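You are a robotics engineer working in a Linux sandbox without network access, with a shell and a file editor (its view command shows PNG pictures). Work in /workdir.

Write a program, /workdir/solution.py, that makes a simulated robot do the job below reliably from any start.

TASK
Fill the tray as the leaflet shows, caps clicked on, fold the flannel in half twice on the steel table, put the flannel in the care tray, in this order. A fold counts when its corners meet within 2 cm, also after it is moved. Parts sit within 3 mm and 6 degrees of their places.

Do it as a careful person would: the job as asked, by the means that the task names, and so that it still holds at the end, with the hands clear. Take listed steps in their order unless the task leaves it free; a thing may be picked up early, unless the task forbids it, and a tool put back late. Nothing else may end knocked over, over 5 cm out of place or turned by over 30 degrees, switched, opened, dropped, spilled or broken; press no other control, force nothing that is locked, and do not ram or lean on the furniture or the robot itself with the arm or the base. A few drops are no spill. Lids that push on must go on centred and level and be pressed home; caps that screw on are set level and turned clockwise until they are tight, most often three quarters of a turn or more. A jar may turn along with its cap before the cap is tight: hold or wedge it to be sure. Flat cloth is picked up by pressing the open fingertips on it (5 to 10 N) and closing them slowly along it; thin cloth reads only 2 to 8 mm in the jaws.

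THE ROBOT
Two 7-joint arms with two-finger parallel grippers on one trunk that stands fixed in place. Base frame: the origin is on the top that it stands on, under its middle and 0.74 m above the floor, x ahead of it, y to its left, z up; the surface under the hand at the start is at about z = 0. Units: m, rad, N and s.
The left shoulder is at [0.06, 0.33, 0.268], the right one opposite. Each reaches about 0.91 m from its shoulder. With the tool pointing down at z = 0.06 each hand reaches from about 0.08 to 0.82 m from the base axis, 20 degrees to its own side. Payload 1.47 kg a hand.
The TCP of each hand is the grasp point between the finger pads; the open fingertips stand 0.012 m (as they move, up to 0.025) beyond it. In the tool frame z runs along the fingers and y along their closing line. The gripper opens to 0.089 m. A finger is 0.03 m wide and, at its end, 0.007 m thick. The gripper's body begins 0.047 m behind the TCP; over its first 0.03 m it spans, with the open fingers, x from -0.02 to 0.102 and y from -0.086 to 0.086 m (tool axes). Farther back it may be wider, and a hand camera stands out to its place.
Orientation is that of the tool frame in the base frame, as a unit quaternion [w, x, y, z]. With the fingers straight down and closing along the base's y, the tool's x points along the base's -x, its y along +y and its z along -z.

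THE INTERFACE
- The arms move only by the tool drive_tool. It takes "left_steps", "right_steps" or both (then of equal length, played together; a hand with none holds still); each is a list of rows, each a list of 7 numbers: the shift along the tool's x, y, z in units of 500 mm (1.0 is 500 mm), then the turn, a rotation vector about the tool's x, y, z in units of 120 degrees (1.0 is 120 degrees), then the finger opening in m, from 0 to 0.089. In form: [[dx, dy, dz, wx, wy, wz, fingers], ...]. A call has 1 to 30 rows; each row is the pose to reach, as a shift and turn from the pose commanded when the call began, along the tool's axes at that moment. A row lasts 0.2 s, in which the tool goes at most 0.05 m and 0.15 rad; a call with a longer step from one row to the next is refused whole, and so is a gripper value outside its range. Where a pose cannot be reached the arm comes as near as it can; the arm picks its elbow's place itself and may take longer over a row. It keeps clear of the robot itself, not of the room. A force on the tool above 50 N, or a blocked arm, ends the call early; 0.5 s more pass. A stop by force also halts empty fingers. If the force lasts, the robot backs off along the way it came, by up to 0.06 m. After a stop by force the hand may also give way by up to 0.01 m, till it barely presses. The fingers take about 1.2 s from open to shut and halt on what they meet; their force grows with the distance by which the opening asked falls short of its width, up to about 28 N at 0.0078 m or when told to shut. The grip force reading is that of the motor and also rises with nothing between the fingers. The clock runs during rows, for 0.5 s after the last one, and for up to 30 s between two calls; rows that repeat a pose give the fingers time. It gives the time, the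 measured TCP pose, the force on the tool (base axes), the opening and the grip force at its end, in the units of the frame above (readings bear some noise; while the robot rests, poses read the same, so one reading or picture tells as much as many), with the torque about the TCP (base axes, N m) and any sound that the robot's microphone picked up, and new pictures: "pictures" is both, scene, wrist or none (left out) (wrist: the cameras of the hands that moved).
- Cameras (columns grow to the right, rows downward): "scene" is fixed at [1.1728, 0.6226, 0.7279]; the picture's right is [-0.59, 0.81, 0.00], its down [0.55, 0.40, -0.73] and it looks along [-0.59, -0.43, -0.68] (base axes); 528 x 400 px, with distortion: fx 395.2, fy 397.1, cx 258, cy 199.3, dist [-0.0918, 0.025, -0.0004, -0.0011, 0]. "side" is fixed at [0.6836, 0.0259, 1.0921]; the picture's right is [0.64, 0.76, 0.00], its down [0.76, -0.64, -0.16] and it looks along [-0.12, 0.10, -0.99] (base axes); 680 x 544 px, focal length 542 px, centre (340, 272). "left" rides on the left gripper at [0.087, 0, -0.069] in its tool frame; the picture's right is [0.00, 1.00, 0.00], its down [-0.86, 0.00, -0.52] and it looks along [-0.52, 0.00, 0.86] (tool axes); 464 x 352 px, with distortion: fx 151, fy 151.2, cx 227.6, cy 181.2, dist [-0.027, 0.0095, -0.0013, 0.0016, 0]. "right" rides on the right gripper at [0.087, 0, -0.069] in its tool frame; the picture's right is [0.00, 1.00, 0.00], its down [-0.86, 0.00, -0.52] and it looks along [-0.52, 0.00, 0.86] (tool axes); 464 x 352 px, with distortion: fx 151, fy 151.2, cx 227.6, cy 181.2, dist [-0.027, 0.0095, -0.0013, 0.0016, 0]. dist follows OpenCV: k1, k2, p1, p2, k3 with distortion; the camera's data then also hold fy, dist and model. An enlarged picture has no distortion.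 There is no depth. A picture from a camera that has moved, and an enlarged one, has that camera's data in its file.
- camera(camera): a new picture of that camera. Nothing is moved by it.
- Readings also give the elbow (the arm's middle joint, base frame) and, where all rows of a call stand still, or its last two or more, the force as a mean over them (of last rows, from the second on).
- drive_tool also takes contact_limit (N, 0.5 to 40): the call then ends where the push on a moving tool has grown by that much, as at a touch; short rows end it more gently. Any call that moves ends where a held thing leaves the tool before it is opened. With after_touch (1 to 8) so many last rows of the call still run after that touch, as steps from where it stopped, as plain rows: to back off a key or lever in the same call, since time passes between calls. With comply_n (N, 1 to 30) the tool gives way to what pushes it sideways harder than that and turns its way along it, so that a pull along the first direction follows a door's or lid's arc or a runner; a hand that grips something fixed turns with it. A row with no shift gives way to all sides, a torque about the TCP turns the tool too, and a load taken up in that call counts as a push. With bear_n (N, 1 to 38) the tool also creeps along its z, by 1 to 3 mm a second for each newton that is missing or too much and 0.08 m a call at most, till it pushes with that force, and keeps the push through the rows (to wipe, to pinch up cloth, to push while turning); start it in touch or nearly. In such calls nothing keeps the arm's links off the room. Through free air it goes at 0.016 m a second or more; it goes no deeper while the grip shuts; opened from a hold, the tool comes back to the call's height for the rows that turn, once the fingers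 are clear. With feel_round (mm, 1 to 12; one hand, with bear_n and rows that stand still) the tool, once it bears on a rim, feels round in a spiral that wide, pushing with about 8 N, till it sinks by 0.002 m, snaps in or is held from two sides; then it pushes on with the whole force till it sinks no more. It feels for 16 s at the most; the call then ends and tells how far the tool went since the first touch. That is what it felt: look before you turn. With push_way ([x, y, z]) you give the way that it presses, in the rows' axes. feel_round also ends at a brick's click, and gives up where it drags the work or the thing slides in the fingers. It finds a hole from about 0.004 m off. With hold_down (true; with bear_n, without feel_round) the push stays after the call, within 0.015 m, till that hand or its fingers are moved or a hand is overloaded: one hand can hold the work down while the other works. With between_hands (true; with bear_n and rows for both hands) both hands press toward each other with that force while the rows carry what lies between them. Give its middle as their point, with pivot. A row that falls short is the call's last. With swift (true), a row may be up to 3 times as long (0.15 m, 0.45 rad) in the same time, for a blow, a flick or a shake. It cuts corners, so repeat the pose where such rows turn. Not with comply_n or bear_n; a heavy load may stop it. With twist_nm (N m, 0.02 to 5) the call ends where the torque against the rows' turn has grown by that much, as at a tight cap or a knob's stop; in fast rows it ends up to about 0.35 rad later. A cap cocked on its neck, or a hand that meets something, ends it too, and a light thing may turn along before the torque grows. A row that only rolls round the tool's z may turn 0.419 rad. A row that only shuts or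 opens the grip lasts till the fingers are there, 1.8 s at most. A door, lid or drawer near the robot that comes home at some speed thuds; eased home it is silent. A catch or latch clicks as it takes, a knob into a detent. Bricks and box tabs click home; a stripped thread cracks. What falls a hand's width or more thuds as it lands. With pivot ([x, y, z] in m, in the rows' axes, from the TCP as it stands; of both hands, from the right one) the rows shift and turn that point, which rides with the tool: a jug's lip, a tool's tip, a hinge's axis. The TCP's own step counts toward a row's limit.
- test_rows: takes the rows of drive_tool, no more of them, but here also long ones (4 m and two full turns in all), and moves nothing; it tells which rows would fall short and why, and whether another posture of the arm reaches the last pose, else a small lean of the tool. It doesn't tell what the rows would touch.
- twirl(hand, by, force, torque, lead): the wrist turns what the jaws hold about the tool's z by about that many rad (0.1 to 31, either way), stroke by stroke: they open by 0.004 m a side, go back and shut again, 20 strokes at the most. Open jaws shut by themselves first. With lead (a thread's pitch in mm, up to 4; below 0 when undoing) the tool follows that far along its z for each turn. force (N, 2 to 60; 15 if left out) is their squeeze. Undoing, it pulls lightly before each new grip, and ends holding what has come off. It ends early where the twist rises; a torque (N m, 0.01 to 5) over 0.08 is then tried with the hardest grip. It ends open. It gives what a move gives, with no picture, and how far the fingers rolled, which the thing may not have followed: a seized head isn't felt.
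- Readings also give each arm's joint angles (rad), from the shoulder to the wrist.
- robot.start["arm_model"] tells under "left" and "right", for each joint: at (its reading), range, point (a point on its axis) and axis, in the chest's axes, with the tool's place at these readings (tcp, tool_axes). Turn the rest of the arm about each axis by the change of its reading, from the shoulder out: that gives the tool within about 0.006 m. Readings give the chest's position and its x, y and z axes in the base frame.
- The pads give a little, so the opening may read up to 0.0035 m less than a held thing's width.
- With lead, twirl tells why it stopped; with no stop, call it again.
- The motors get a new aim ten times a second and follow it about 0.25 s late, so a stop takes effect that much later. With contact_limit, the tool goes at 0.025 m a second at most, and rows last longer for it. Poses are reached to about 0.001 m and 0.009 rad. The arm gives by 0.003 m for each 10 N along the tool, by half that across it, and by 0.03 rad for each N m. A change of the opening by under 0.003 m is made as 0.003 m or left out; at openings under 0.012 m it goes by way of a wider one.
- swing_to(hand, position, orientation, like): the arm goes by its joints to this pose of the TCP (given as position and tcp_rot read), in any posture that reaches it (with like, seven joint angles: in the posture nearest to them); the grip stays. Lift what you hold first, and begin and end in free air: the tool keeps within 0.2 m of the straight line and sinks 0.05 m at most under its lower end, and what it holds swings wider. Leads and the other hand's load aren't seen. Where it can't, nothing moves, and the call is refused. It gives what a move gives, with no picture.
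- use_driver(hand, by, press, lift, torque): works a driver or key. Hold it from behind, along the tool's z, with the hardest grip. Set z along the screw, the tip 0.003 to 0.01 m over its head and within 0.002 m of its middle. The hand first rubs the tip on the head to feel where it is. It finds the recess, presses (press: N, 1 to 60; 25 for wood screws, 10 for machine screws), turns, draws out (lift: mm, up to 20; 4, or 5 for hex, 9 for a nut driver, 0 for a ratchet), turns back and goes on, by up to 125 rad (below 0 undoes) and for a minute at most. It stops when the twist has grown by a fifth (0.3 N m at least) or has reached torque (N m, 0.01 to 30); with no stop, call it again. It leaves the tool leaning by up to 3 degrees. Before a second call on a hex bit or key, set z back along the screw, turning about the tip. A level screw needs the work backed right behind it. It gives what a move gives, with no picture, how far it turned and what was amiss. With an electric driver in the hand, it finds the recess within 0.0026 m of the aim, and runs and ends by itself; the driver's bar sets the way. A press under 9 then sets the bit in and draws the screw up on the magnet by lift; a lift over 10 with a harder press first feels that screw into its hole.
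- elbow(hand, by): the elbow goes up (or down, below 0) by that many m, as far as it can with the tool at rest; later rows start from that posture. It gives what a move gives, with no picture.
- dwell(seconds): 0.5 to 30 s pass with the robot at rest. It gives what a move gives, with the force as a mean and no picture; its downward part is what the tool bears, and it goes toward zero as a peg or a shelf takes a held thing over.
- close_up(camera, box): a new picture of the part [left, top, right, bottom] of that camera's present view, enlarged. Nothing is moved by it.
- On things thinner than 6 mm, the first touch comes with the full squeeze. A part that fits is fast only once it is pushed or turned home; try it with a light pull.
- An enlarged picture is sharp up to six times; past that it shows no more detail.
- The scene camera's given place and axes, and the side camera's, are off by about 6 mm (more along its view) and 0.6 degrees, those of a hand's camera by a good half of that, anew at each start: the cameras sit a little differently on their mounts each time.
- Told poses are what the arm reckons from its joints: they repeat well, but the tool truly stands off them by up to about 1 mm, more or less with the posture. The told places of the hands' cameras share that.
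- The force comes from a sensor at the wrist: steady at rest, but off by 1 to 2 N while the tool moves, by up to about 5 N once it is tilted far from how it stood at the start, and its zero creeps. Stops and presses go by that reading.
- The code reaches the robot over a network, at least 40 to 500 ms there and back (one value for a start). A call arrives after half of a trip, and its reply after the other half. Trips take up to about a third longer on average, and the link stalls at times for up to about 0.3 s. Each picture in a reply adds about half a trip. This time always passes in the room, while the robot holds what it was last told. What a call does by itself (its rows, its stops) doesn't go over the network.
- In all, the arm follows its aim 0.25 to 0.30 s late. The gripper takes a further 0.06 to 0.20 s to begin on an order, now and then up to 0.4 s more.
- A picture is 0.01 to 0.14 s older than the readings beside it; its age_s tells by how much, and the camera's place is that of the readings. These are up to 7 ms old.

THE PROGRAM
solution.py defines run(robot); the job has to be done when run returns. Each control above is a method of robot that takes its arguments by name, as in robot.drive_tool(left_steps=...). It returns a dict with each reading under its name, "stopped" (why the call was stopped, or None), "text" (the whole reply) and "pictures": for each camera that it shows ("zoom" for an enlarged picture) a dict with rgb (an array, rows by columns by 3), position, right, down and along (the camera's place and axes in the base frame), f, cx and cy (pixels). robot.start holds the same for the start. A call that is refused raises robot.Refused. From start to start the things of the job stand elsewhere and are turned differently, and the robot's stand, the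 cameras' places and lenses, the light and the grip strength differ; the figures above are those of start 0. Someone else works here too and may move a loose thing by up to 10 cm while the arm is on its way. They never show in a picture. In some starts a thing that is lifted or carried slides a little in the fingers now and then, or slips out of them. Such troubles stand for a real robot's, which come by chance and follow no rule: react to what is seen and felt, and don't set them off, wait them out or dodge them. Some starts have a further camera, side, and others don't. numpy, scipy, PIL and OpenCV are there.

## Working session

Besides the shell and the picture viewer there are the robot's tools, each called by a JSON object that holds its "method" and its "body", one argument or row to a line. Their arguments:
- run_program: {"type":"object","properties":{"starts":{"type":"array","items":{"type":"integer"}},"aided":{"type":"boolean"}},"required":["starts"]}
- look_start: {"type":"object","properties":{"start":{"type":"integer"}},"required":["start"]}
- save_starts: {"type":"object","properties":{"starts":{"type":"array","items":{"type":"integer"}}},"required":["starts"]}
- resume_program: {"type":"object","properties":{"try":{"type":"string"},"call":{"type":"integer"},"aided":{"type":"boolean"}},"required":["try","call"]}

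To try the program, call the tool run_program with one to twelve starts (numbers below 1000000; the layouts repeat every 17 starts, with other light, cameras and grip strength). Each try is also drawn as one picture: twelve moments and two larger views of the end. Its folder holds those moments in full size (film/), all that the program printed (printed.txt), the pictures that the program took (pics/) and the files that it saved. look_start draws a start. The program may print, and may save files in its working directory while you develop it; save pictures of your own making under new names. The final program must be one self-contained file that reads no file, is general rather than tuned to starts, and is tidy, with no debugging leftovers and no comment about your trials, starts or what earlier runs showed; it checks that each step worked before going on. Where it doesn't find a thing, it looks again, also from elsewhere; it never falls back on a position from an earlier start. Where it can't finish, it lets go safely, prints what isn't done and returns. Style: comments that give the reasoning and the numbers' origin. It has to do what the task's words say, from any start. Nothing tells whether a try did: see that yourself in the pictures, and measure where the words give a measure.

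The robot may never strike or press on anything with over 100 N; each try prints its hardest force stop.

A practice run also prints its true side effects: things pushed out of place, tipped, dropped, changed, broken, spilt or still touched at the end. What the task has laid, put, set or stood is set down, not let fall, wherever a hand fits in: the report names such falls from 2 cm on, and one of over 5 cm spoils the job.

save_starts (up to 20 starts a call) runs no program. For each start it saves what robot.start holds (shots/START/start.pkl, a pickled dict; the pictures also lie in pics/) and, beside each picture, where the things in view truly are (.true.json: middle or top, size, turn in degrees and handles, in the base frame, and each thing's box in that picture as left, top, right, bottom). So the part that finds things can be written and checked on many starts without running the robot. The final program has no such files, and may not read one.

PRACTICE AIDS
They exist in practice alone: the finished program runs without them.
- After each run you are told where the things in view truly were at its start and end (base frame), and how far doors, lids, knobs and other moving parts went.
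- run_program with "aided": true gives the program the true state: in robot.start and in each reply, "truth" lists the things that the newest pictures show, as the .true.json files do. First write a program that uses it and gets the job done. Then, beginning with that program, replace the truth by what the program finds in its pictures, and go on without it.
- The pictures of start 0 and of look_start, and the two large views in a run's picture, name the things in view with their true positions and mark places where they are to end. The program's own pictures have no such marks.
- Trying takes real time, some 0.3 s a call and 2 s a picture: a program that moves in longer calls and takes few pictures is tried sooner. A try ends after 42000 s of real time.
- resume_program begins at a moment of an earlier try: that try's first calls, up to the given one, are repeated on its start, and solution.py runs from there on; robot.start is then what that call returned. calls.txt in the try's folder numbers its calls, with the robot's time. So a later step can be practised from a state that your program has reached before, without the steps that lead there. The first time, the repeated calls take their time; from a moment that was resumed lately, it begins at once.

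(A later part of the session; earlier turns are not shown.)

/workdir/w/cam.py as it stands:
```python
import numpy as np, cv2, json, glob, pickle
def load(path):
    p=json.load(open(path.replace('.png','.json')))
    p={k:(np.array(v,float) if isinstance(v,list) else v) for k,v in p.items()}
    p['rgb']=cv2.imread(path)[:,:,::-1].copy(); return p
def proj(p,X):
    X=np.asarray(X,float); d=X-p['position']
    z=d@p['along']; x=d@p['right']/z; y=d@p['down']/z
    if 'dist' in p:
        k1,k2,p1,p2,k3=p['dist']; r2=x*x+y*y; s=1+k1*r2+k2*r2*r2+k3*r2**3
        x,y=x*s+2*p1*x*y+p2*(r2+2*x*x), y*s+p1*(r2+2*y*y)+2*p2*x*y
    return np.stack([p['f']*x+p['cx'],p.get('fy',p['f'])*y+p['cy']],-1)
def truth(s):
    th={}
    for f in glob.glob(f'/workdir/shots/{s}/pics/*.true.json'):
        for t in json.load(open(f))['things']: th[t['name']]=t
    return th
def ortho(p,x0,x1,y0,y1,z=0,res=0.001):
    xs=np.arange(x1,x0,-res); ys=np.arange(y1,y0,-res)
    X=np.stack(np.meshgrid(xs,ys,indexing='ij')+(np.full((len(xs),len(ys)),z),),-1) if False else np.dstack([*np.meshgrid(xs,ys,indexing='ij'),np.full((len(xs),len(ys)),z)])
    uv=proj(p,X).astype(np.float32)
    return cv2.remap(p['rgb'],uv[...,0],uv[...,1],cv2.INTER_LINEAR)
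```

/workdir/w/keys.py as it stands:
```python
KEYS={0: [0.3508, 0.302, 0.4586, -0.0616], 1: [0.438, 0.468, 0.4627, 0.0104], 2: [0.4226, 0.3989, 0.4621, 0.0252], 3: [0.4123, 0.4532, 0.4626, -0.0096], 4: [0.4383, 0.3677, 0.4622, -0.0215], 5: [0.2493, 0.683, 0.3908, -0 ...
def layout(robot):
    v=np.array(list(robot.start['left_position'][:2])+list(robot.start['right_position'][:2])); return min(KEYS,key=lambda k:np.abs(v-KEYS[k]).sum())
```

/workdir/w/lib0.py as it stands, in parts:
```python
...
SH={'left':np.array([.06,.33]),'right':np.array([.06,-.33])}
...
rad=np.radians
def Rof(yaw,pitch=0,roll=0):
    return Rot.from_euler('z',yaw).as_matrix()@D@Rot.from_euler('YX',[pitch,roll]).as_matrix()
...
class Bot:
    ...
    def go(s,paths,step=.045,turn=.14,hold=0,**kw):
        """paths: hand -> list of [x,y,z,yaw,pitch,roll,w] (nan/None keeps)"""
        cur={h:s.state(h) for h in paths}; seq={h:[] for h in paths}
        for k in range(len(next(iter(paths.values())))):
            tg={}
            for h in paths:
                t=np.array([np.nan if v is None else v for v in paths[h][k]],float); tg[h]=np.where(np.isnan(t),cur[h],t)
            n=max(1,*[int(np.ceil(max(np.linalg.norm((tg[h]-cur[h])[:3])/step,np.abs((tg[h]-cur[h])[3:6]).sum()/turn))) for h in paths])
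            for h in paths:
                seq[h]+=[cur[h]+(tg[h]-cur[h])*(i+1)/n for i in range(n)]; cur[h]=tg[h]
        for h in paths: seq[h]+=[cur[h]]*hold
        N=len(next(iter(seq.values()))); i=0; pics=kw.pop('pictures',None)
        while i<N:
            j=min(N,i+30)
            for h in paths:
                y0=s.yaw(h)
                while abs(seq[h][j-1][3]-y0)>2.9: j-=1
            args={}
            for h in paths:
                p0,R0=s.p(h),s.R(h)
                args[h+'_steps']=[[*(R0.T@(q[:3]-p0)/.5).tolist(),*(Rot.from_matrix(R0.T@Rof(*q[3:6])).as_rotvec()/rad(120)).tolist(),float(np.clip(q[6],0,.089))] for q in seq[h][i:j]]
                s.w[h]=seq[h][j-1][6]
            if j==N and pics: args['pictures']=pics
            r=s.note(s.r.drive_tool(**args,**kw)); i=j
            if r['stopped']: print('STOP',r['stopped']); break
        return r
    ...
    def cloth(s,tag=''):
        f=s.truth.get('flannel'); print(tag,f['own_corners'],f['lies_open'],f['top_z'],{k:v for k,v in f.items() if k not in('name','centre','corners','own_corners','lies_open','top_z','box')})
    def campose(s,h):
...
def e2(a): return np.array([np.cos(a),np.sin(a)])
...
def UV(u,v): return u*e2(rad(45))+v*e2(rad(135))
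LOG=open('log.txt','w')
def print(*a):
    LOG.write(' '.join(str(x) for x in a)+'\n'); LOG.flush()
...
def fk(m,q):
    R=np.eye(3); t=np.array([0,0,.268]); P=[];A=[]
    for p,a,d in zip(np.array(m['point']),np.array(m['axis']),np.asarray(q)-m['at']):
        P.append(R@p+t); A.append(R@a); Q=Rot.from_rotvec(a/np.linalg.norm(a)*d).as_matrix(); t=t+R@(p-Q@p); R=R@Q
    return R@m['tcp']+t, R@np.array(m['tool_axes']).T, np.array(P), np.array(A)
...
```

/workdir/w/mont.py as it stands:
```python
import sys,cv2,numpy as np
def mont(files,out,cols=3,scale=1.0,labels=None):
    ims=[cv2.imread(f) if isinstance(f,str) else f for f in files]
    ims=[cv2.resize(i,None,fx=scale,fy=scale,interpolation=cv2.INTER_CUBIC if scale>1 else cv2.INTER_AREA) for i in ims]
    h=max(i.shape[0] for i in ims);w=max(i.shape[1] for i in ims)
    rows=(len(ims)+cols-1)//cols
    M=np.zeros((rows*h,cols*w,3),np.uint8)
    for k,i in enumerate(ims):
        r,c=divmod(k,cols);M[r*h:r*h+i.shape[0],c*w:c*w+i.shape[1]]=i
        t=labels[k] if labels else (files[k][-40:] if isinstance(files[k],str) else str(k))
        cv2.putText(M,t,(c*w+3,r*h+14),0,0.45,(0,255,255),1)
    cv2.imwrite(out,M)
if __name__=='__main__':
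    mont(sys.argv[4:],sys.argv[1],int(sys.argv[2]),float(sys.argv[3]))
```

```bash
cd /workdir
for s in 1 3 6 11 12; do echo "== $s"; cut -c1-170 runs/006_start$s/log.txt | head -22; done | head -90
```

```text
== 1
swing [ 0.7638 -0.1773 -0.3     1.9298 -0.0531  1.3814 -0.3073] [0.74, -0.176, -0.279, 1.932, -0.047, 1.379, -0.309] [0.068, 0.342, 0.5648] 10.2
prep done 28.9 [0.759, -0.155, -0.232, 2.061, 0.019, 1.183, -0.251]
variant 1 0.035 0.025 0.03
yaws [93.4893 93.4893]
pinch left t 38.1 p [0.2934 0.0479 0.0255] ypr [91.6  4.   0.5] F [-1.2  1.4  6.6] w 0.0 22.4
pinch right t 38.1 p [ 0.319  -0.1619  0.0277] ypr [94.3  0.6 -0.3] F [-1.2 -1.1  7.6] w 0.0 20.3
hang t 42.7 uvz [[0.041, -0.25, 0.003], [0.161, -0.237, 0.003], [0.271, -0.194, 0.02], [0.107, -0.38, 0.003]] 0.35 0.053 w 0.0 0.0
 left t 45.8 p [0.3677 0.1909 0.3597] ypr [45.3 -0.1  0. ] F [ 0.1 -0.5  0.1] w 0.0 23.2
 right t 45.8 p [ 0.1484 -0.0284  0.3595] ypr [45.   0.2 -0.2] F [0.  0.3 0. ] w 0.0 20.1
hw 0.1530685493580178
taut t 46.9 uvz [[0.041, -0.25, 0.003], [0.161, -0.237, 0.003], [0.271, -0.194, 0.02], [0.107, -0.38, 0.003]] 0.35 0.053 w 0.0 0.0
laid t 51.2 uvz [[0.041, -0.25, 0.003], [0.161, -0.237, 0.003], [0.271, -0.194, 0.02], [0.107, -0.38, 0.003]] 0.35 0.053 w 0.0 0.0
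flat t 54.6 uvz [[0.041, -0.25, 0.003], [0.161, -0.237, 0.003], [0.271, -0.194, 0.02], [0.107, -0.38, 0.003]] 0.35 0.053 w 0.0444 0.0448
== 3
swing [ 0.7635 -0.177  -0.3     1.93   -0.053   1.3811 -0.3075] [0.719, -0.175, -0.26, 1.929, -0.045, 1.382, -0.314] [0.068, 0.341, 0.5649] 10.0
STOP stopped in row 1 (left hand): the arm was blocked (upper arm on something outside); the commanded pose is now the measured one
STOP stopped in row 4 (left hand): the arm was blocked (upper arm on something outside); the commanded pose is now the measured one
STOP stopped in row 9 (left hand): the arm was blocked (upper arm on something outside); the commanded pose is now the measured one
prep done 52.4 [-1.148, 1.176, 1.667, 2.012, -1.178, 1.484, 0.194]
variant 3 0.05 0.01 0.01
yaws [98.2632 98.2632]
pinch left t 65.8 p [0.275  0.1204 0.0279] ypr [98.1 -0.2 -0.2] F [-0.8  0.5  6.6] w 0.0 3.7
pinch right t 65.8 p [ 0.3032 -0.0784  0.0279] ypr [98.1  0.4 -0.4] F [ 0.4 -1.   7. ] w 0.0 4.8
hang t 70.2 uvz [[0.09, -0.185, 0.003], [0.192, -0.152, 0.003], [0.3, -0.096, 0.003], [0.164, -0.307, 0.003]] 0.35 0.057 w 0.0 0.0
 left t 73.4 p [0.3679 0.1911 0.3597] ypr [45.2  0.1 -0. ] F [-0.1 -0.2  0.4] w 0.0 4.0
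 right t 73.4 p [ 0.1491 -0.0279  0.3597] ypr [45.   0.   0.4] F [0.  0.3 0.3] w 0.0 5.0
hw 0.1527856905530999
taut t 74.5 uvz [[0.09, -0.185, 0.003], [0.192, -0.152, 0.003], [0.3, -0.096, 0.003], [0.164, -0.307, 0.003]] 0.35 0.057 w 0.0 0.0
STOP stopped in row 3 (left hand): the arm was blocked (upper arm on something outside); the commanded pose is now the measured one
laid t 76.1 uvz [[0.09, -0.185, 0.003], [0.192, -0.152, 0.003], [0.3, -0.096, 0.003], [0.164, -0.307, 0.003]] 0.35 0.057 w 0.0 0.0
STOP stopped in row 2 (left hand): the arm was blocked (upper arm on something outside); the commanded pose is now the measured one
flat t 79.1 uvz [[0.09, -0.185, 0.003], [0.192, -0.152, 0.003], [0.3, -0.096, 0.003], [0.164, -0.307, 0.003]] 0.35 0.057 w 0.0452 0.0447
== 6
swing [ 0.7636 -0.1775 -0.3     1.9302 -0.0531  1.3814 -0.3072] [0.745, -0.176, -0.283, 1.929, -0.054, 1.382, -0.309] [0.0691, 0.3421, 0.5649] 6.2
STOP stopped in row 4 (left hand): the arm was blocked (upper arm on something outside); the commanded pose is now the measured one
STOP stopped in row 12 (left hand): the arm was blocked (upper arm on something outside); the commanded pose is now the measured one
prep done 29.1 [1.991, -1.189, -1.499, 1.937, -1.204, 1.496, 0.016]
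variant 6 0.025 0.016 0.02
yaws [124.454 124.454]
pinch left t 45.0 p [0.2358 0.1069 0.0279] ypr [124.3  -0.5  -0.1] F [0.9 1.3 7.4] w 0.0016 28.0
pinch right t 45.0 p [ 0.3661 -0.0808  0.0288] ypr [124.5   0.2  -0.4] F [ 0.  -0.1  7.9] w 0.0035 11.1
STOP stopped in row 5 (left hand): the held thing left the tool; the commanded pose is now the measured one
hang t 48.4 uvz [[0.064, -0.171, 0.031], [0.124, -0.098, 0.003], [0.275, -0.217, 0.003], [0.151, -0.269, 0.23]] 0.36 0.249 w 0.0 0.0035
 left t 56.0 p [0.403  0.1554 0.3601] ypr [44.9  0.3  0. ] F [0.  0.1 0. ] w 0.0 22.7
 right t 56.0 p [ 0.1845 -0.0636  0.3599] ypr [45.1 -0.2  0.3] F [ 0.3  0.1 -0.5] w 0.0032 11.4
hw 0.15267974172463572
taut t 57.0 uvz [[0.081, -0.002, 0.116], [0.141, -0.081, 0.003], [0.09, -0.127, 0.056], [0.063, -0.115, 0.327]] 0.17 0.342 w 0.0 0.0032
laid t 61.0 uvz [[0.133, -0.16, 0.019], [0.132, -0.135, 0.003], [0.037, -0.232, 0.006], [0.061, -0.39, 0.013]] 0.31 0.036 w 0.0 0.0035
flat t 64.2 uvz [[0.133, -0.157, 0.018], [0.132, -0.135, 0.003], [0.037, -0.232, 0.006], [0.083, -0.416, 0.021]] 0.31 0.04 w 0.0451 0.0448
== 11
swing [ 0.764  -0.1774 -0.3     1.93   -0.0531  1.3814 -0.3069] [0.717, -0.176, -0.258, 1.932, -0.045, 1.379, -0.311] [0.068, 0.341, 0.5651] 10.0
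prep done 20.2 [0.354, 0.426, -0.442, 1.784, 0.215, 0.977, -0.951]
variant 11 0.035 0.002 0.005
yaws [103.7695 103.7695]
pinch left t 33.8 p [0.2591 0.1106 0.0266] ypr [103.8  -0.5  -0.1] F [-0.7  0.   7.3] w 0.0 22.2
pinch right t 33.8 p [ 0.312  -0.1023  0.0279] ypr [103.5   0.2  -0. ] F [0.3 0.  7. ] w 0.0 14.1
hang t 38.1 uvz [[0.074, -0.199, 0.003], [0.17, -0.163, 0.003], [0.296, -0.105, 0.003], [0.148, -0.322, 0.003]] 0.37 0.052 w 0.0 0.0
 left t 40.9 p [0.3676 0.1909 0.3598] ypr [45.4  0.3  0.1] F [ 0.1  0.1 -0.2] w 0.0 23.1
 right t 40.9 p [ 0.1488 -0.028   0.3603] ypr [45.1 -0.3  0.1] F [-0.2  0.2 -0.2] w 0.0 13.8
hw 0.15275052503949701
taut t 41.9 uvz [[0.074, -0.199, 0.003], [0.17, -0.163, 0.003], [0.296, -0.105, 0.003], [0.148, -0.322, 0.003]] 0.37 0.052 w 0.0 0.0
laid t 46.3 uvz [[0.074, -0.199, 0.003], [0.17, -0.163, 0.003], [0.296, -0.105, 0.003], [0.148, -0.322, 0.003]] 0.37 0.052 w 0.0 0.0
flat t 49.3 uvz [[0.074, -0.199, 0.003], [0.17, -0.163, 0.003], [0.296, -0.105, 0.003], [0.148, -0.322, 0.003]] 0.37 0.052 w 0.0448 0.0452
== 12
swing [ 0.7638 -0.1777 -0.3     1.9303 -0.0532  1.3813 -0.307 ] [0.731, -0.175, -0.272, 1.929, -0.047, 1.384, -0.311] [0.0688, 0.341, 0.5648] 10.0
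prep done 17.1 [0.702, -0.068, -0.258, 2.121, -0.016, 1.086, -0.176]
variant 12 0.025 0.008 0.02
yaws [124.2005 124.2005]
pinch left t 35.7 p [0.2846 0.0772 0.0279] ypr [124.5  -0.4  -0.3] F [ 0.1 -0.4  6.4] w 0.0016 15.8
pinch right t 35.7 p [ 0.4017 -0.0946  0.028 ] ypr [124.2   0.   -0.5] F [ 0.1 -1.3  6.7] w 0.0 2.4
STOP stopped in row 6 (left hand): the held thing left the tool; the commanded pose is now the measured one
hang t 39.6 uvz [[0.115, -0.301, 0.003], [0.132, -0.113, 0.003], [0.331, -0.062, 0.003], [0.366, -0.291, 0.003]] 0.52 0.051 w 0.0 0.0
 left t 48.6 p [0.368  0.1905 0.3607] ypr [44.8 -0.  -0.1] F [ 0.3 -0.1  0.1] w 0.0 6.2
 right t 48.6 p [ 0.1476 -0.0279  0.3602] ypr [44.7 -0.1 -0.1] F [ 0.  -0.2  0.2] w 0.0 0.8
hw 0.1531410406694502
taut t 49.8 uvz [[0.115, -0.301, 0.003], [0.132, -0.113, 0.003], [0.331, -0.062, 0.003], [0.366, -0.291, 0.003]] 0.52 0.051 w 0.0 0.0
laid t 53.9 uvz [[0.115, -0.301, 0.003], [0.132, -0.113, 0.003], [0.331, -0.062, 0.003], [0.366, -0.291, 0.003]] 0.52 0.051 w 0.0 0.0
flat t 57.3 uvz [[0.115, -0.301, 0.003], [0.132, -0.113, 0.003], [0.331, -0.062, 0.003], [0.366, -0.291, 0.003]] 0.52 0.051 w 0.0451 0.0451
```

```bash
cd /workdir; python3 w/mont.py w/m1.png 4 .8 runs/006_start{1,6,11,12}/v_0[01]*.png runs/006_start3/film/{04,08}*.png runs/006_start6/film/0[34]*.png; grep -h 'drive_tool' runs/006_start6/calls.txt | tr '\n' ';' | sed 's/ drive_tool//g'
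```

```text
1 0.8 s;2 4.9 s;5 9.9 s;6 11.5 s;7 12.3 s;8 14.0 s;9 15.3 s;10 16.1 s;11 17.7 s;12 18.5 s;13 20.2 s;14 21.0 s;15 22.7 s;16 24.1 s;17 26.9 s;18 28.3 s;19 29.1 s;20 34.6 s;21 36.1 s;22 45.0 s;25 46.9 s;26 48.4 s;28 55.1 s;29 56.0 s;30 57.0 s;32 61.0 s;34 62.9 s;35 64.2 s;
```

View /workdir/w/m1.png

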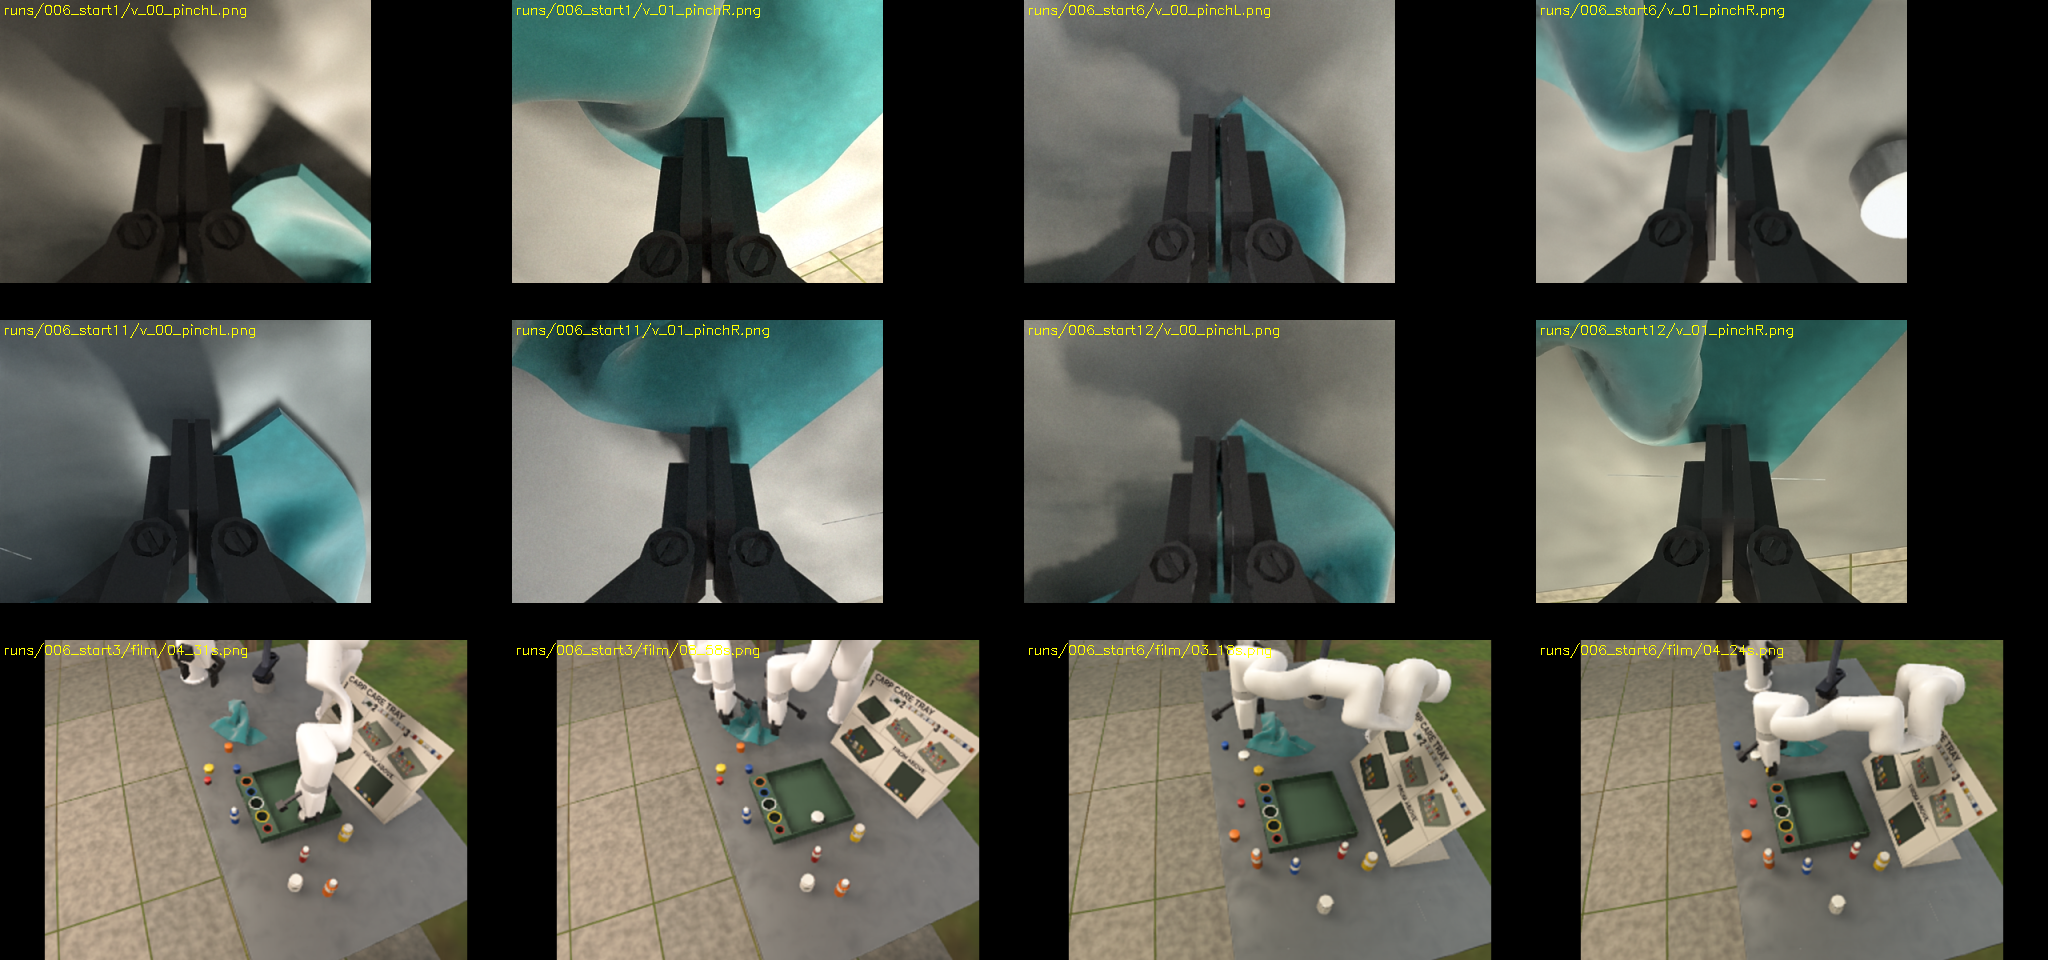

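```bash
cd /tmp; cat > /tmp/a.py <<'E'
import sys,pickle; sys.path.insert(0,'/workdir'); import solution as S, numpy as np
from scipy.spatial.transform import Rotation as Rot
np.set_printoptions(precision=2,suppress=True,linewidth=170)
def swivel(m,q):
    x,R,P,A=S.fk(m,q); s=np.array([.06,.33,.268]); a=P[4]-s; a/=np.linalg.norm(a); e=P[3]-s; e-=a*(e@a)
    up=np.array([0,0,1.])-a*a[2]; up/=np.linalg.norm(up); return np.degrees(np.arctan2(e@np.cross(up,a),e@up))
def track(m,q,p1,R1,n=60,yawd=None):
    p0,R0,_,_=S.fk(m,q); rv=Rot.from_matrix(R1@R0.T).as_rotvec()
    for k in range(1,n+1):
        p=p0+(p1-p0)*k/n; R=Rot.from_rotvec(rv*k/n).as_matrix()@R0
        for _ in range(2):
            x,Rc,P,A=S.fk(m,q); J=np.vstack([np.cross(A,x-P).T,A.T]); q=q+np.linalg.pinv(J)@np.r_[p-x,Rot.from_matrix(R@Rc.T).as_rotvec()]
    return q
for s in (18,19,22,28,32,34):
    log,tr=pickle.load(open(f'/workdir/runs/005_start{s}/log.pkl','rb')); d=pickle.load(open(f'/workdir/shots/{s%17}/start.pkl','rb')); m=d['arm_model']['left']
    L=[l for l in log if l['tag'][:2]!='fl' and l['tag'][-1]!='z']
    print(s,'start',round(swivel(m,d['left_joint angles'])),'true',np.array([swivel(m,l['q']) for l in L]).round(0))
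    print('      minnorm',np.array([swivel(m,track(m,np.array(a['q']),b['p'],b['R'])) for a,b in zip(L,L[1:])]).round(0))
    if s in(18,19):
        for l in L: print('   ',l['p'],np.array(l['q']))
E
python3 /tmp/a.py
```

```text
18 start -10 true [ -8.   3.  -3.   8. -17.  11.  14.  11.  -1.]
      minnorm [  2.  -3.   8. -17.  11.  14.  11.  -1.]
    [0.66 0.55 0.36] [-0.32  0.61 -0.22  0.84  0.33  1.64 -1.24]
    [0.44 0.33 0.36] [ 0.01 -0.43 -0.09  2.11  0.12  1.32 -0.89]
    [0.51 0.44 0.27] [ 0.06  0.12 -0.37  1.75  0.12  1.49 -2.81]
    [0.42 0.44 0.17] [-0.08 -0.32 -0.4   2.58  0.42  0.81 -1.65]
    [0.39 0.35 0.22] [-0.5  -0.6   0.42  2.57  0.21  1.07  0.43]
    [0.48 0.06 0.14] [-0.15  0.26  0.76  2.08 -0.23  0.88  0.16]
    [0.75 0.34 0.14] [-0.32  0.68  0.4   1.48 -0.35  0.78  0.2 ]
    [0.64 0.47 0.13] [-0.54  0.54  0.38  1.61 -0.22  1.03  0.14]
    [0.39 0.07 0.13] [-0.15 -0.01  0.82  2.35  0.01  0.81 -0.  ]
19 start -28 true [ 26. -30. -25. -65. -70. -48. -46. -47. -52.]
      minnorm [-28. -25. -66. -71. -46. -47. -47. -51.]
    [0.66 0.54 0.36] [-0.74  0.66  0.65  0.84 -0.2   1.62 -1.03]
    [0.45 0.33 0.36] [-0.98 -0.57  0.63  2.08  0.53  1.46 -1.24]
    [0.47 0.36 0.28] [-1.05 -0.49  0.76  2.27  0.56  1.18 -1.17]
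    [0.5  0.28 0.17] [-1.28 -1.09  1.41  2.37  0.89  0.95  0.55]
    [0.59 0.27 0.22] [-2.   -1.06  1.49  1.6   0.98  1.67  2.01]
    [0.64 0.12 0.14] [-2.04 -0.93  2.    1.47  0.87  1.29 -0.47]
    [0.57 0.44 0.14] [-2.26 -0.79  1.79  1.9   0.85  1.19 -0.56]
    [0.63 0.37 0.13] [-2.27 -0.85  1.9   1.72  0.85  1.23 -0.53]
    [0.73 0.34 0.14] [-2.6  -1.07  2.05  1.12  0.91  1.41 -0.39]
22 start 19 true [ 13. -17.  -2.  -5.  27.  47.  54.  56.  53.]
      minnorm [-15.  -2.  -4.  28.  47.  52.  56.  55.]
28 start 0 true [ 37. -44.  45.  13.  14.  45.  38.  40.  42.]
      minnorm [-40.  46.  12.  15.  43.  39.  41.  41.]
32 start -16 true [ 20. -22.  17.  -9. -39. -30. -44. -38. -40.]
      minnorm [-22.  16. -10. -35. -30. -43. -38. -38.]
34 start 29 true [ 38. -44.  45.  14.  13.  15.  35.  41.  41.]
      minnorm [-42.  45.  13.  14.  15.  30.  41.  42.]
```

```bash
cd /tmp
cat > /tmp/a.py <<'E'
import sys,pickle; sys.path.insert(0,'/workdir'); sys.path.insert(0,'/workdir/w'); import solution as S, numpy as np, cv2
from cam import *; from mont import mont
def spheres(m,q,sg):
    x,R,P,A=S.fk(m,q); s=np.array([P[0][0],P[0][1],.268]); ua=P[2]-s; ua/=np.linalg.norm(ua); fa=A[4]*np.sign(A[4]@(P[4]-P[3]))
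    a2=A[1];a4=A[3]
    out=[(s,.045,0),(s+.07*a2,.045,1),(s+.07*a2+.08*ua,.045,1),(s+.15*ua,.045,0),(P[2],.045,0),(P[3],.045,0),(P[3]+.07*a4,.045,1),(P[4]-.2*fa,.04,0),(P[4],.04,0)]
    return out
ims=[]
for s,c in ((5,'scene'),(1,'scene'),(11,'scene'),(5,'side'),(3,'side'),(7,'side'),(9,'scene'),(0,'side')):
    d=pickle.load(open(f'/workdir/shots/{s}/start.pkl','rb')); p=d['pictures'][c]; k=2
    im=cv2.resize(p['rgb'][:,:,::-1].copy(),None,fx=k,fy=k,interpolation=cv2.INTER_CUBIC); h='left' if s else 'right'
    sp=spheres(d['arm_model'][h],d[h+'_joint angles'],1); print(s,d[h+'_joint angles'])
    for X,r,f in sp:
        uv=proj(p,X)*k; cv2.circle(im,tuple(uv.astype(int)),int(k*r*p['f']/((X-p['position'])@p['along'])),(0,0,255) if f else (0,200,0),1)
    uv=(proj(p,(sp[0][0]+sp[4][0])/2 if s else sp[5][0])*k).astype(int); x0=np.clip(uv[0]-220,0,im.shape[1]-440); y0=np.clip(uv[1]-180,0,im.shape[0]-400)
    ims.append(im[y0:y0+400,x0:x0+440])
mont(ims,'/workdir/w/m1.png',4,1)
E
python3 /tmp/a.py
```

```text
5 [-0.225, -0.36, -0.698, 1.95, -0.229, 1.477, 2.272]
1 [-0.88, -0.291, 0.464, 2.117, 0.134, 1.29, 2.672]
11 [-1.115, -0.253, -0.016, 2.203, -0.003, 1.194, 2.012]
5 [-0.225, -0.36, -0.698, 1.95, -0.229, 1.477, 2.272]
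3 [-0.934, -0.41, 0.478, 2.079, 0.187, 1.435, 2.627]
7 [-0.831, -0.656, 0.478, 2.279, 0.286, 1.468, 2.67]
9 [-0.688, -0.337, 0.19, 2.077, 0.063, 1.396, 2.62]
0 [0.504, 0.028, 0.087, 1.969, 0.003, 1.147, -2.543]
```

View /workdir/w/m1.png

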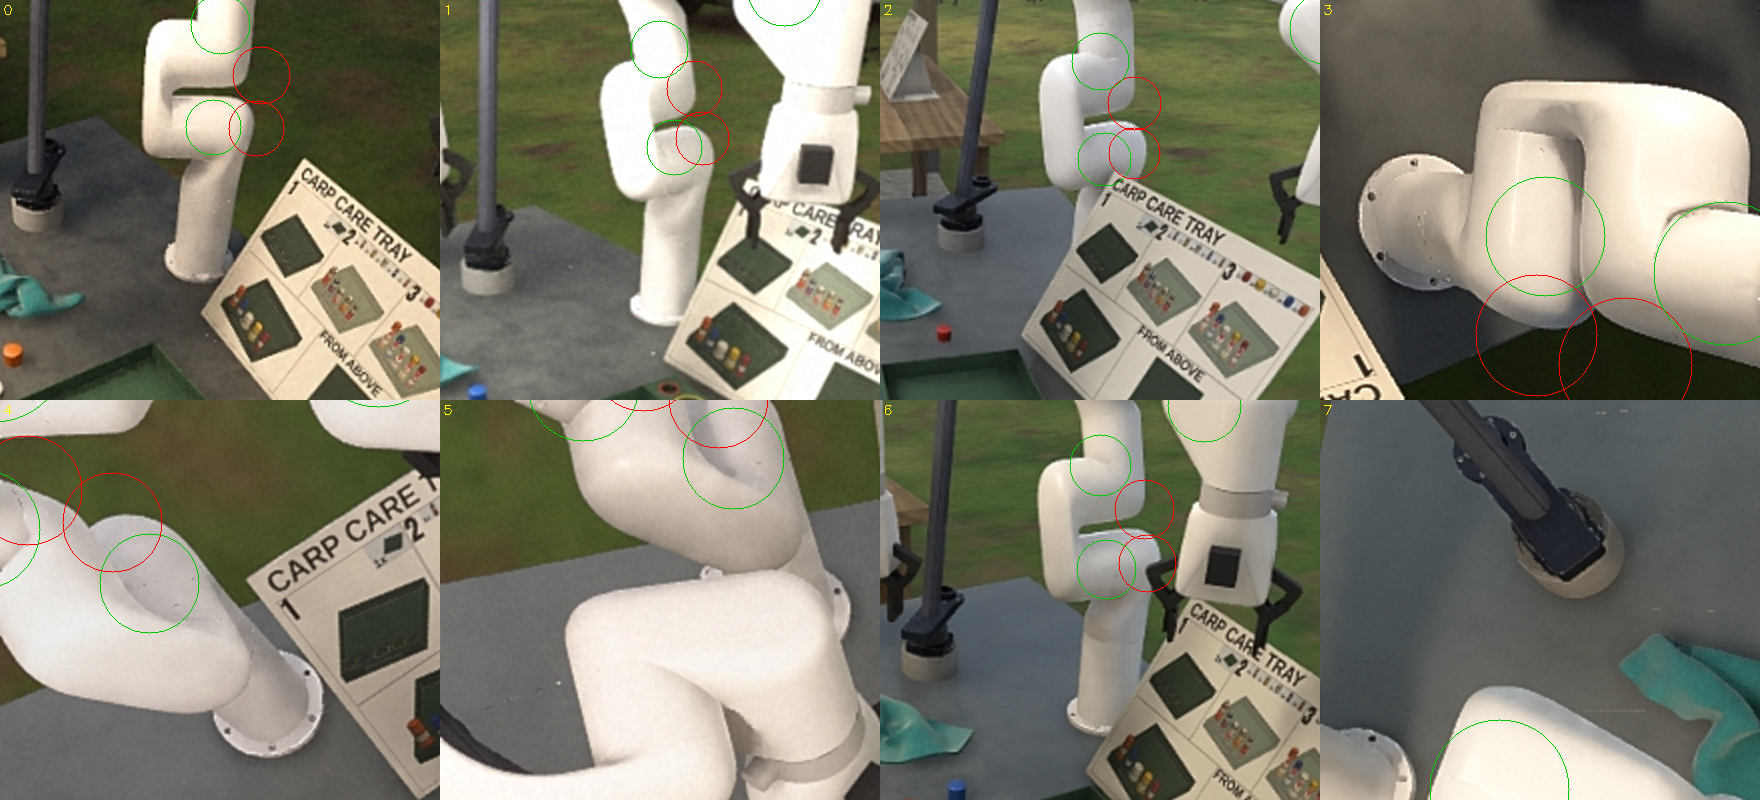

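```bash
cd /tmp; cat > /workdir/w/arm.py <<'E'
import sys,pickle; sys.path.insert(0,'/workdir/w'); import numpy as np
from scipy.spatial.transform import Rotation as Rot
from scipy.optimize import least_squares
exec(open('/workdir/w/lib0.py').read().replace("LOG=open('log.txt','w')","LOG=sys.stdout"))
from cam import truth
def swivel(m,q):
    x,R,P,A=fk(m,q); s=np.array([.06,.33,.268]); a=P[4]-s; a/=np.linalg.norm(a); e=P[3]-s; e-=a*(e@a)
    up=np.array([0,0,1.])-a*a[2]; up/=np.linalg.norm(up); return np.degrees(np.arctan2(e@np.cross(up,a),e@up))
def track(m,q,s0,s1,n=40):
    q=np.array(q,float); out=[]
    for k in range(1,n+1):
        s=np.array(s0)+(np.array(s1)-s0)*k/n; p=s[:3]; R=Rof(*s[3:6])
        for _ in range(2):
            x,Rc,P,A=fk(m,q); J=np.vstack([np.cross(A,x-P).T,A.T]); q=q+np.linalg.pinv(J)@np.r_[p-x,Rot.from_matrix(R@Rc.T).as_rotvec()]
        out.append(q)
    return out
def caps(m,q):
    x,R,P,A=fk(m,q); s=np.array([P[0][0],P[0][1],.268]); ua=P[2]-s; ua/=np.linalg.norm(ua); fa=A[4]*np.sign(A[4]@(P[4]-P[3])); a2=A[1];a4=A[3]
    C=[(s+.02*a2,s-.03*a2,.047),(s-.062*a2,s-.062*a2+.11*ua,.045),(s+.11*ua-.06*a2,s+.11*ua+.008*a2,.048),(s+.11*ua,P[2],.047),(P[3]-.06*a4,P[3]+.06*a4,.047),(P[3]+.06*a4,P[4]-.2*fa+.03*a4,.04),(P[3]-.06*a4,P[4]-.2*fa-.03*a4,.04),(P[4]-.2*fa,P[4],.04)]
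    return C
def clear(m,q,L):
    a=rad(L['yaw']); u=np.array([*e2(a),0]); v=np.array([*e2(a+np.pi/2),0]); o=np.array([*L['centre'][:2],0])-.0965*v; w=(.134*v+[0,0,.265])/.297
    out=[]
    for A,B,r in caps(m,q):
        X=A+np.linspace(0,1,8)[:,None]*(B-A)-o; Y=np.clip(X@u,-.21,.21)[:,None]*u+np.clip(X@w,0,.297)[:,None]*w; out.append(np.linalg.norm(X-Y,axis=1).min()-r)
    return np.array(out)
def iks(m,p,yaw,pitch,sw):
    az=np.arctan2(p[1]-.33,p[0]-.06); Rg=Rof(yaw,pitch,0)
    def f(q):
        x,R,_,_=fk(m,q); return [*(x-p),*(.3*Rot.from_matrix(R.T@Rg).as_rotvec()),.002*(swivel(m,q)-sw)]
    r=least_squares(f,[-az,.5,0,1.6,0,1.2,yaw-az]); return r.x,np.abs(r.fun).max()
def start(s): return pickle.load(open(f'/workdir/shots/{s}/start.pkl','rb'))
E
cat > /tmp/a.py <<'E'
exec(open('/workdir/w/arm.py').read())
m=start(11)['arm_model']['left']; print('touch28',clear(m,[-0.517, 1.136, 0.817, 0.965, -0.925, 0.827, 0.36],truth(11)['leaflet']))
print('s6',clear(m,[1.991, -1.189, -1.499, 1.937, -1.204, 1.496, 0.016],truth(6)['leaflet']))
for s in range(17):
    d=start(s); th=truth(s); m=d['arm_model']['left']; row=[]
    for sw in (-50,-30,-15,0,15,30):
        w=[]
        for n,t in th.items():
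            if 'size' in t and 'centre' in t and t['size'][0]<.05:
                P=np.array(t['centre'][:2]); r=np.linalg.norm(P-SH['left']); az=np.arctan2(*(P-SH['left'])[::-1])
                if r<.55: continue
                q,e=iks(m,np.array([*P,max(.028,t['size'][2]-.01)]),az,rad(0 if r<.69 else 15 if r<.75 else 28),sw); w.append(clear(m,q,th['leaflet']).min())
        row.append(min(w))
    p0=d['left_position']; az=np.arctan2(p0[1]-.33,p0[0]-.06); y0=np.pi if d['left_joint angles'][6]>0 else -np.pi
    q=track(m,d['left_joint angles'],[*p0,y0,0,0],[*p0[:2],.37,y0,0,0],5)[-1]; Q=track(m,q,[*p0[:2],.37,y0,0,0],[.45,.15,.33,rad(-45),0,0])
    print(s,th['leaflet']['yaw'],np.round(row,3),'start',clear(m,d['left_joint angles'],th['leaflet']).min().round(3),'first move',round(min(clear(m,q,th['leaflet']).min() for q in Q),3),Q[-1][:3].round(2))
E
python3 /tmp/a.py
```

```text
touch28 [0.0494 0.0154 0.0014 0.005  0.0463 0.0533 0.1469 0.208 ]
s6 [0.0536 0.0882 0.0261 0.0335 0.065  0.0469 0.1253 0.1033]
0 45.0 [0.062 0.062 0.062 0.052 0.039 0.026] start 0.062 first move 0.062 [ 0.44 -0.17 -0.01]
1 45.0 [0.052 0.047 0.042 0.035 0.028 0.02 ] start 0.079 first move 0.067 [-0.08 -0.19  0.46]
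2 46.0 [0.087 0.082 0.076 0.069 0.057 0.038] start 0.111 first move 0.112 [-0.23 -0.21  0.59]
3 57.0 [0.012 0.014 0.014 0.012 0.01  0.003] start 0.033 first move 0.034 [-0.07 -0.19  0.46]
4 47.0 [0.043 0.039 0.035 0.03  0.026 0.017] start 0.071 first move 0.071 [ 0.98 -0.19 -0.49]
5 39.0 [0.072 0.072 0.072 0.071 0.054 0.037] start 0.078 first move 0.072 [ 1.02 -0.2  -0.53]
6 41.0 [0.044 0.044 0.038 0.031 0.024 0.015] start 0.046 first move 0.044 [ 1.16 -0.22 -0.65]
7 34.0 [0.064 0.065 0.065 0.056 0.043 0.029] start 0.083 first move 0.068 [ 0.03 -0.18  0.37]
8 55.0 [0.032 0.028 0.025 0.022 0.018 0.009] start 0.067 first move 0.049 [ 0.72 -0.17 -0.26]
9 42.0 [0.071 0.071 0.072 0.07  0.058 0.044] start 0.089 first move 0.074 [ 0.16 -0.17  0.25]
10 37.0 [0.097 0.097 0.097 0.093 0.076 0.059] start 0.085 first move 0.09 [ 0.95 -0.19 -0.47]
11 58.0 [ 0.012  0.008  0.005  0.001 -0.003 -0.009] start 0.024 first move 0.025 [ 0.03 -0.18  0.36]
12 41.0 [0.028 0.026 0.022 0.017 0.012 0.005] start 0.047 first move 0.038 [ 0.04 -0.18  0.36]
13 45.0 [0.021 0.03  0.035 0.037 0.031 0.02 ] start 0.074 first move 0.074 [ 1.29 -0.24 -0.75]
14 37.0 [0.031 0.031 0.031 0.032 0.024 0.013] start 0.033 first move 0.033 [ 0.27 -0.17  0.14]
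15 52.0 [0.031 0.031 0.031 0.027 0.022 0.013] start 0.032 first move 0.033 [-0.35 -0.23  0.7 ]
16 56.0 [0.027 0.03  0.032 0.034 0.03  0.02 ] start 0.048 first move 0.049 [-0.34 -0.22  0.68]
```

```bash
cd /tmp
cat > /tmp/a.py <<'E'
import sys,pickle; sys.path.insert(0,'/workdir/w'); import numpy as np, cv2
from cam import *; from mont import mont
ims=[];ms=[]
for s in (18,19,22,32,34):
    log,tr=pickle.load(open(f'/workdir/runs/005_start{s}/log.pkl','rb')); p=[l for l in log if l['tag']=='flA'][0]['pic']
    im=p['rgb'][:,:,::-1].copy(); L=np.log(cv2.GaussianBlur(p['rgb'].astype(np.float32),(0,0),.8)+8)
    t=L[...,1]-.65*L[...,0]-.35*L[...,2]; t-=np.median(t)
    for k,c in enumerate(tr['flannel']['own_corners']):
        uv=tuple(proj(p,c).astype(int)); cv2.circle(im,uv,6,(0,0,255),1); cv2.putText(im,str(k),(uv[0]+6,uv[1]),0,.5,(0,0,255))
    ims.append(im); ms.append(cv2.applyColorMap(np.clip(t*400+40,0,255).astype(np.uint8),cv2.COLORMAP_JET))
mont(ims+[ms[2]],'/workdir/w/m1.png',3,1.15)
E
python3 /tmp/a.py; for s in 1 3 11 12; do tr '\n' ';' < /workdir/runs/006_start$s/calls.txt | grep -o '[0-9.]* s drive_tool;[0-9]* [0-9.]* s drive_tool;[0-9]* [0-9.]* s close_up;[0-9]* [0-9.]* s close_up'; done
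```

```text
34.4 s drive_tool;22 38.1 s drive_tool;23 38.2 s close_up;24 38.5 s close_up
57.9 s drive_tool;32 65.8 s drive_tool;33 66.0 s close_up;34 66.3 s close_up
25.8 s drive_tool;12 33.8 s drive_tool;13 33.9 s close_up;14 34.1 s close_up
23.0 s drive_tool;12 35.7 s drive_tool;13 35.8 s close_up;14 36.0 s close_up
```

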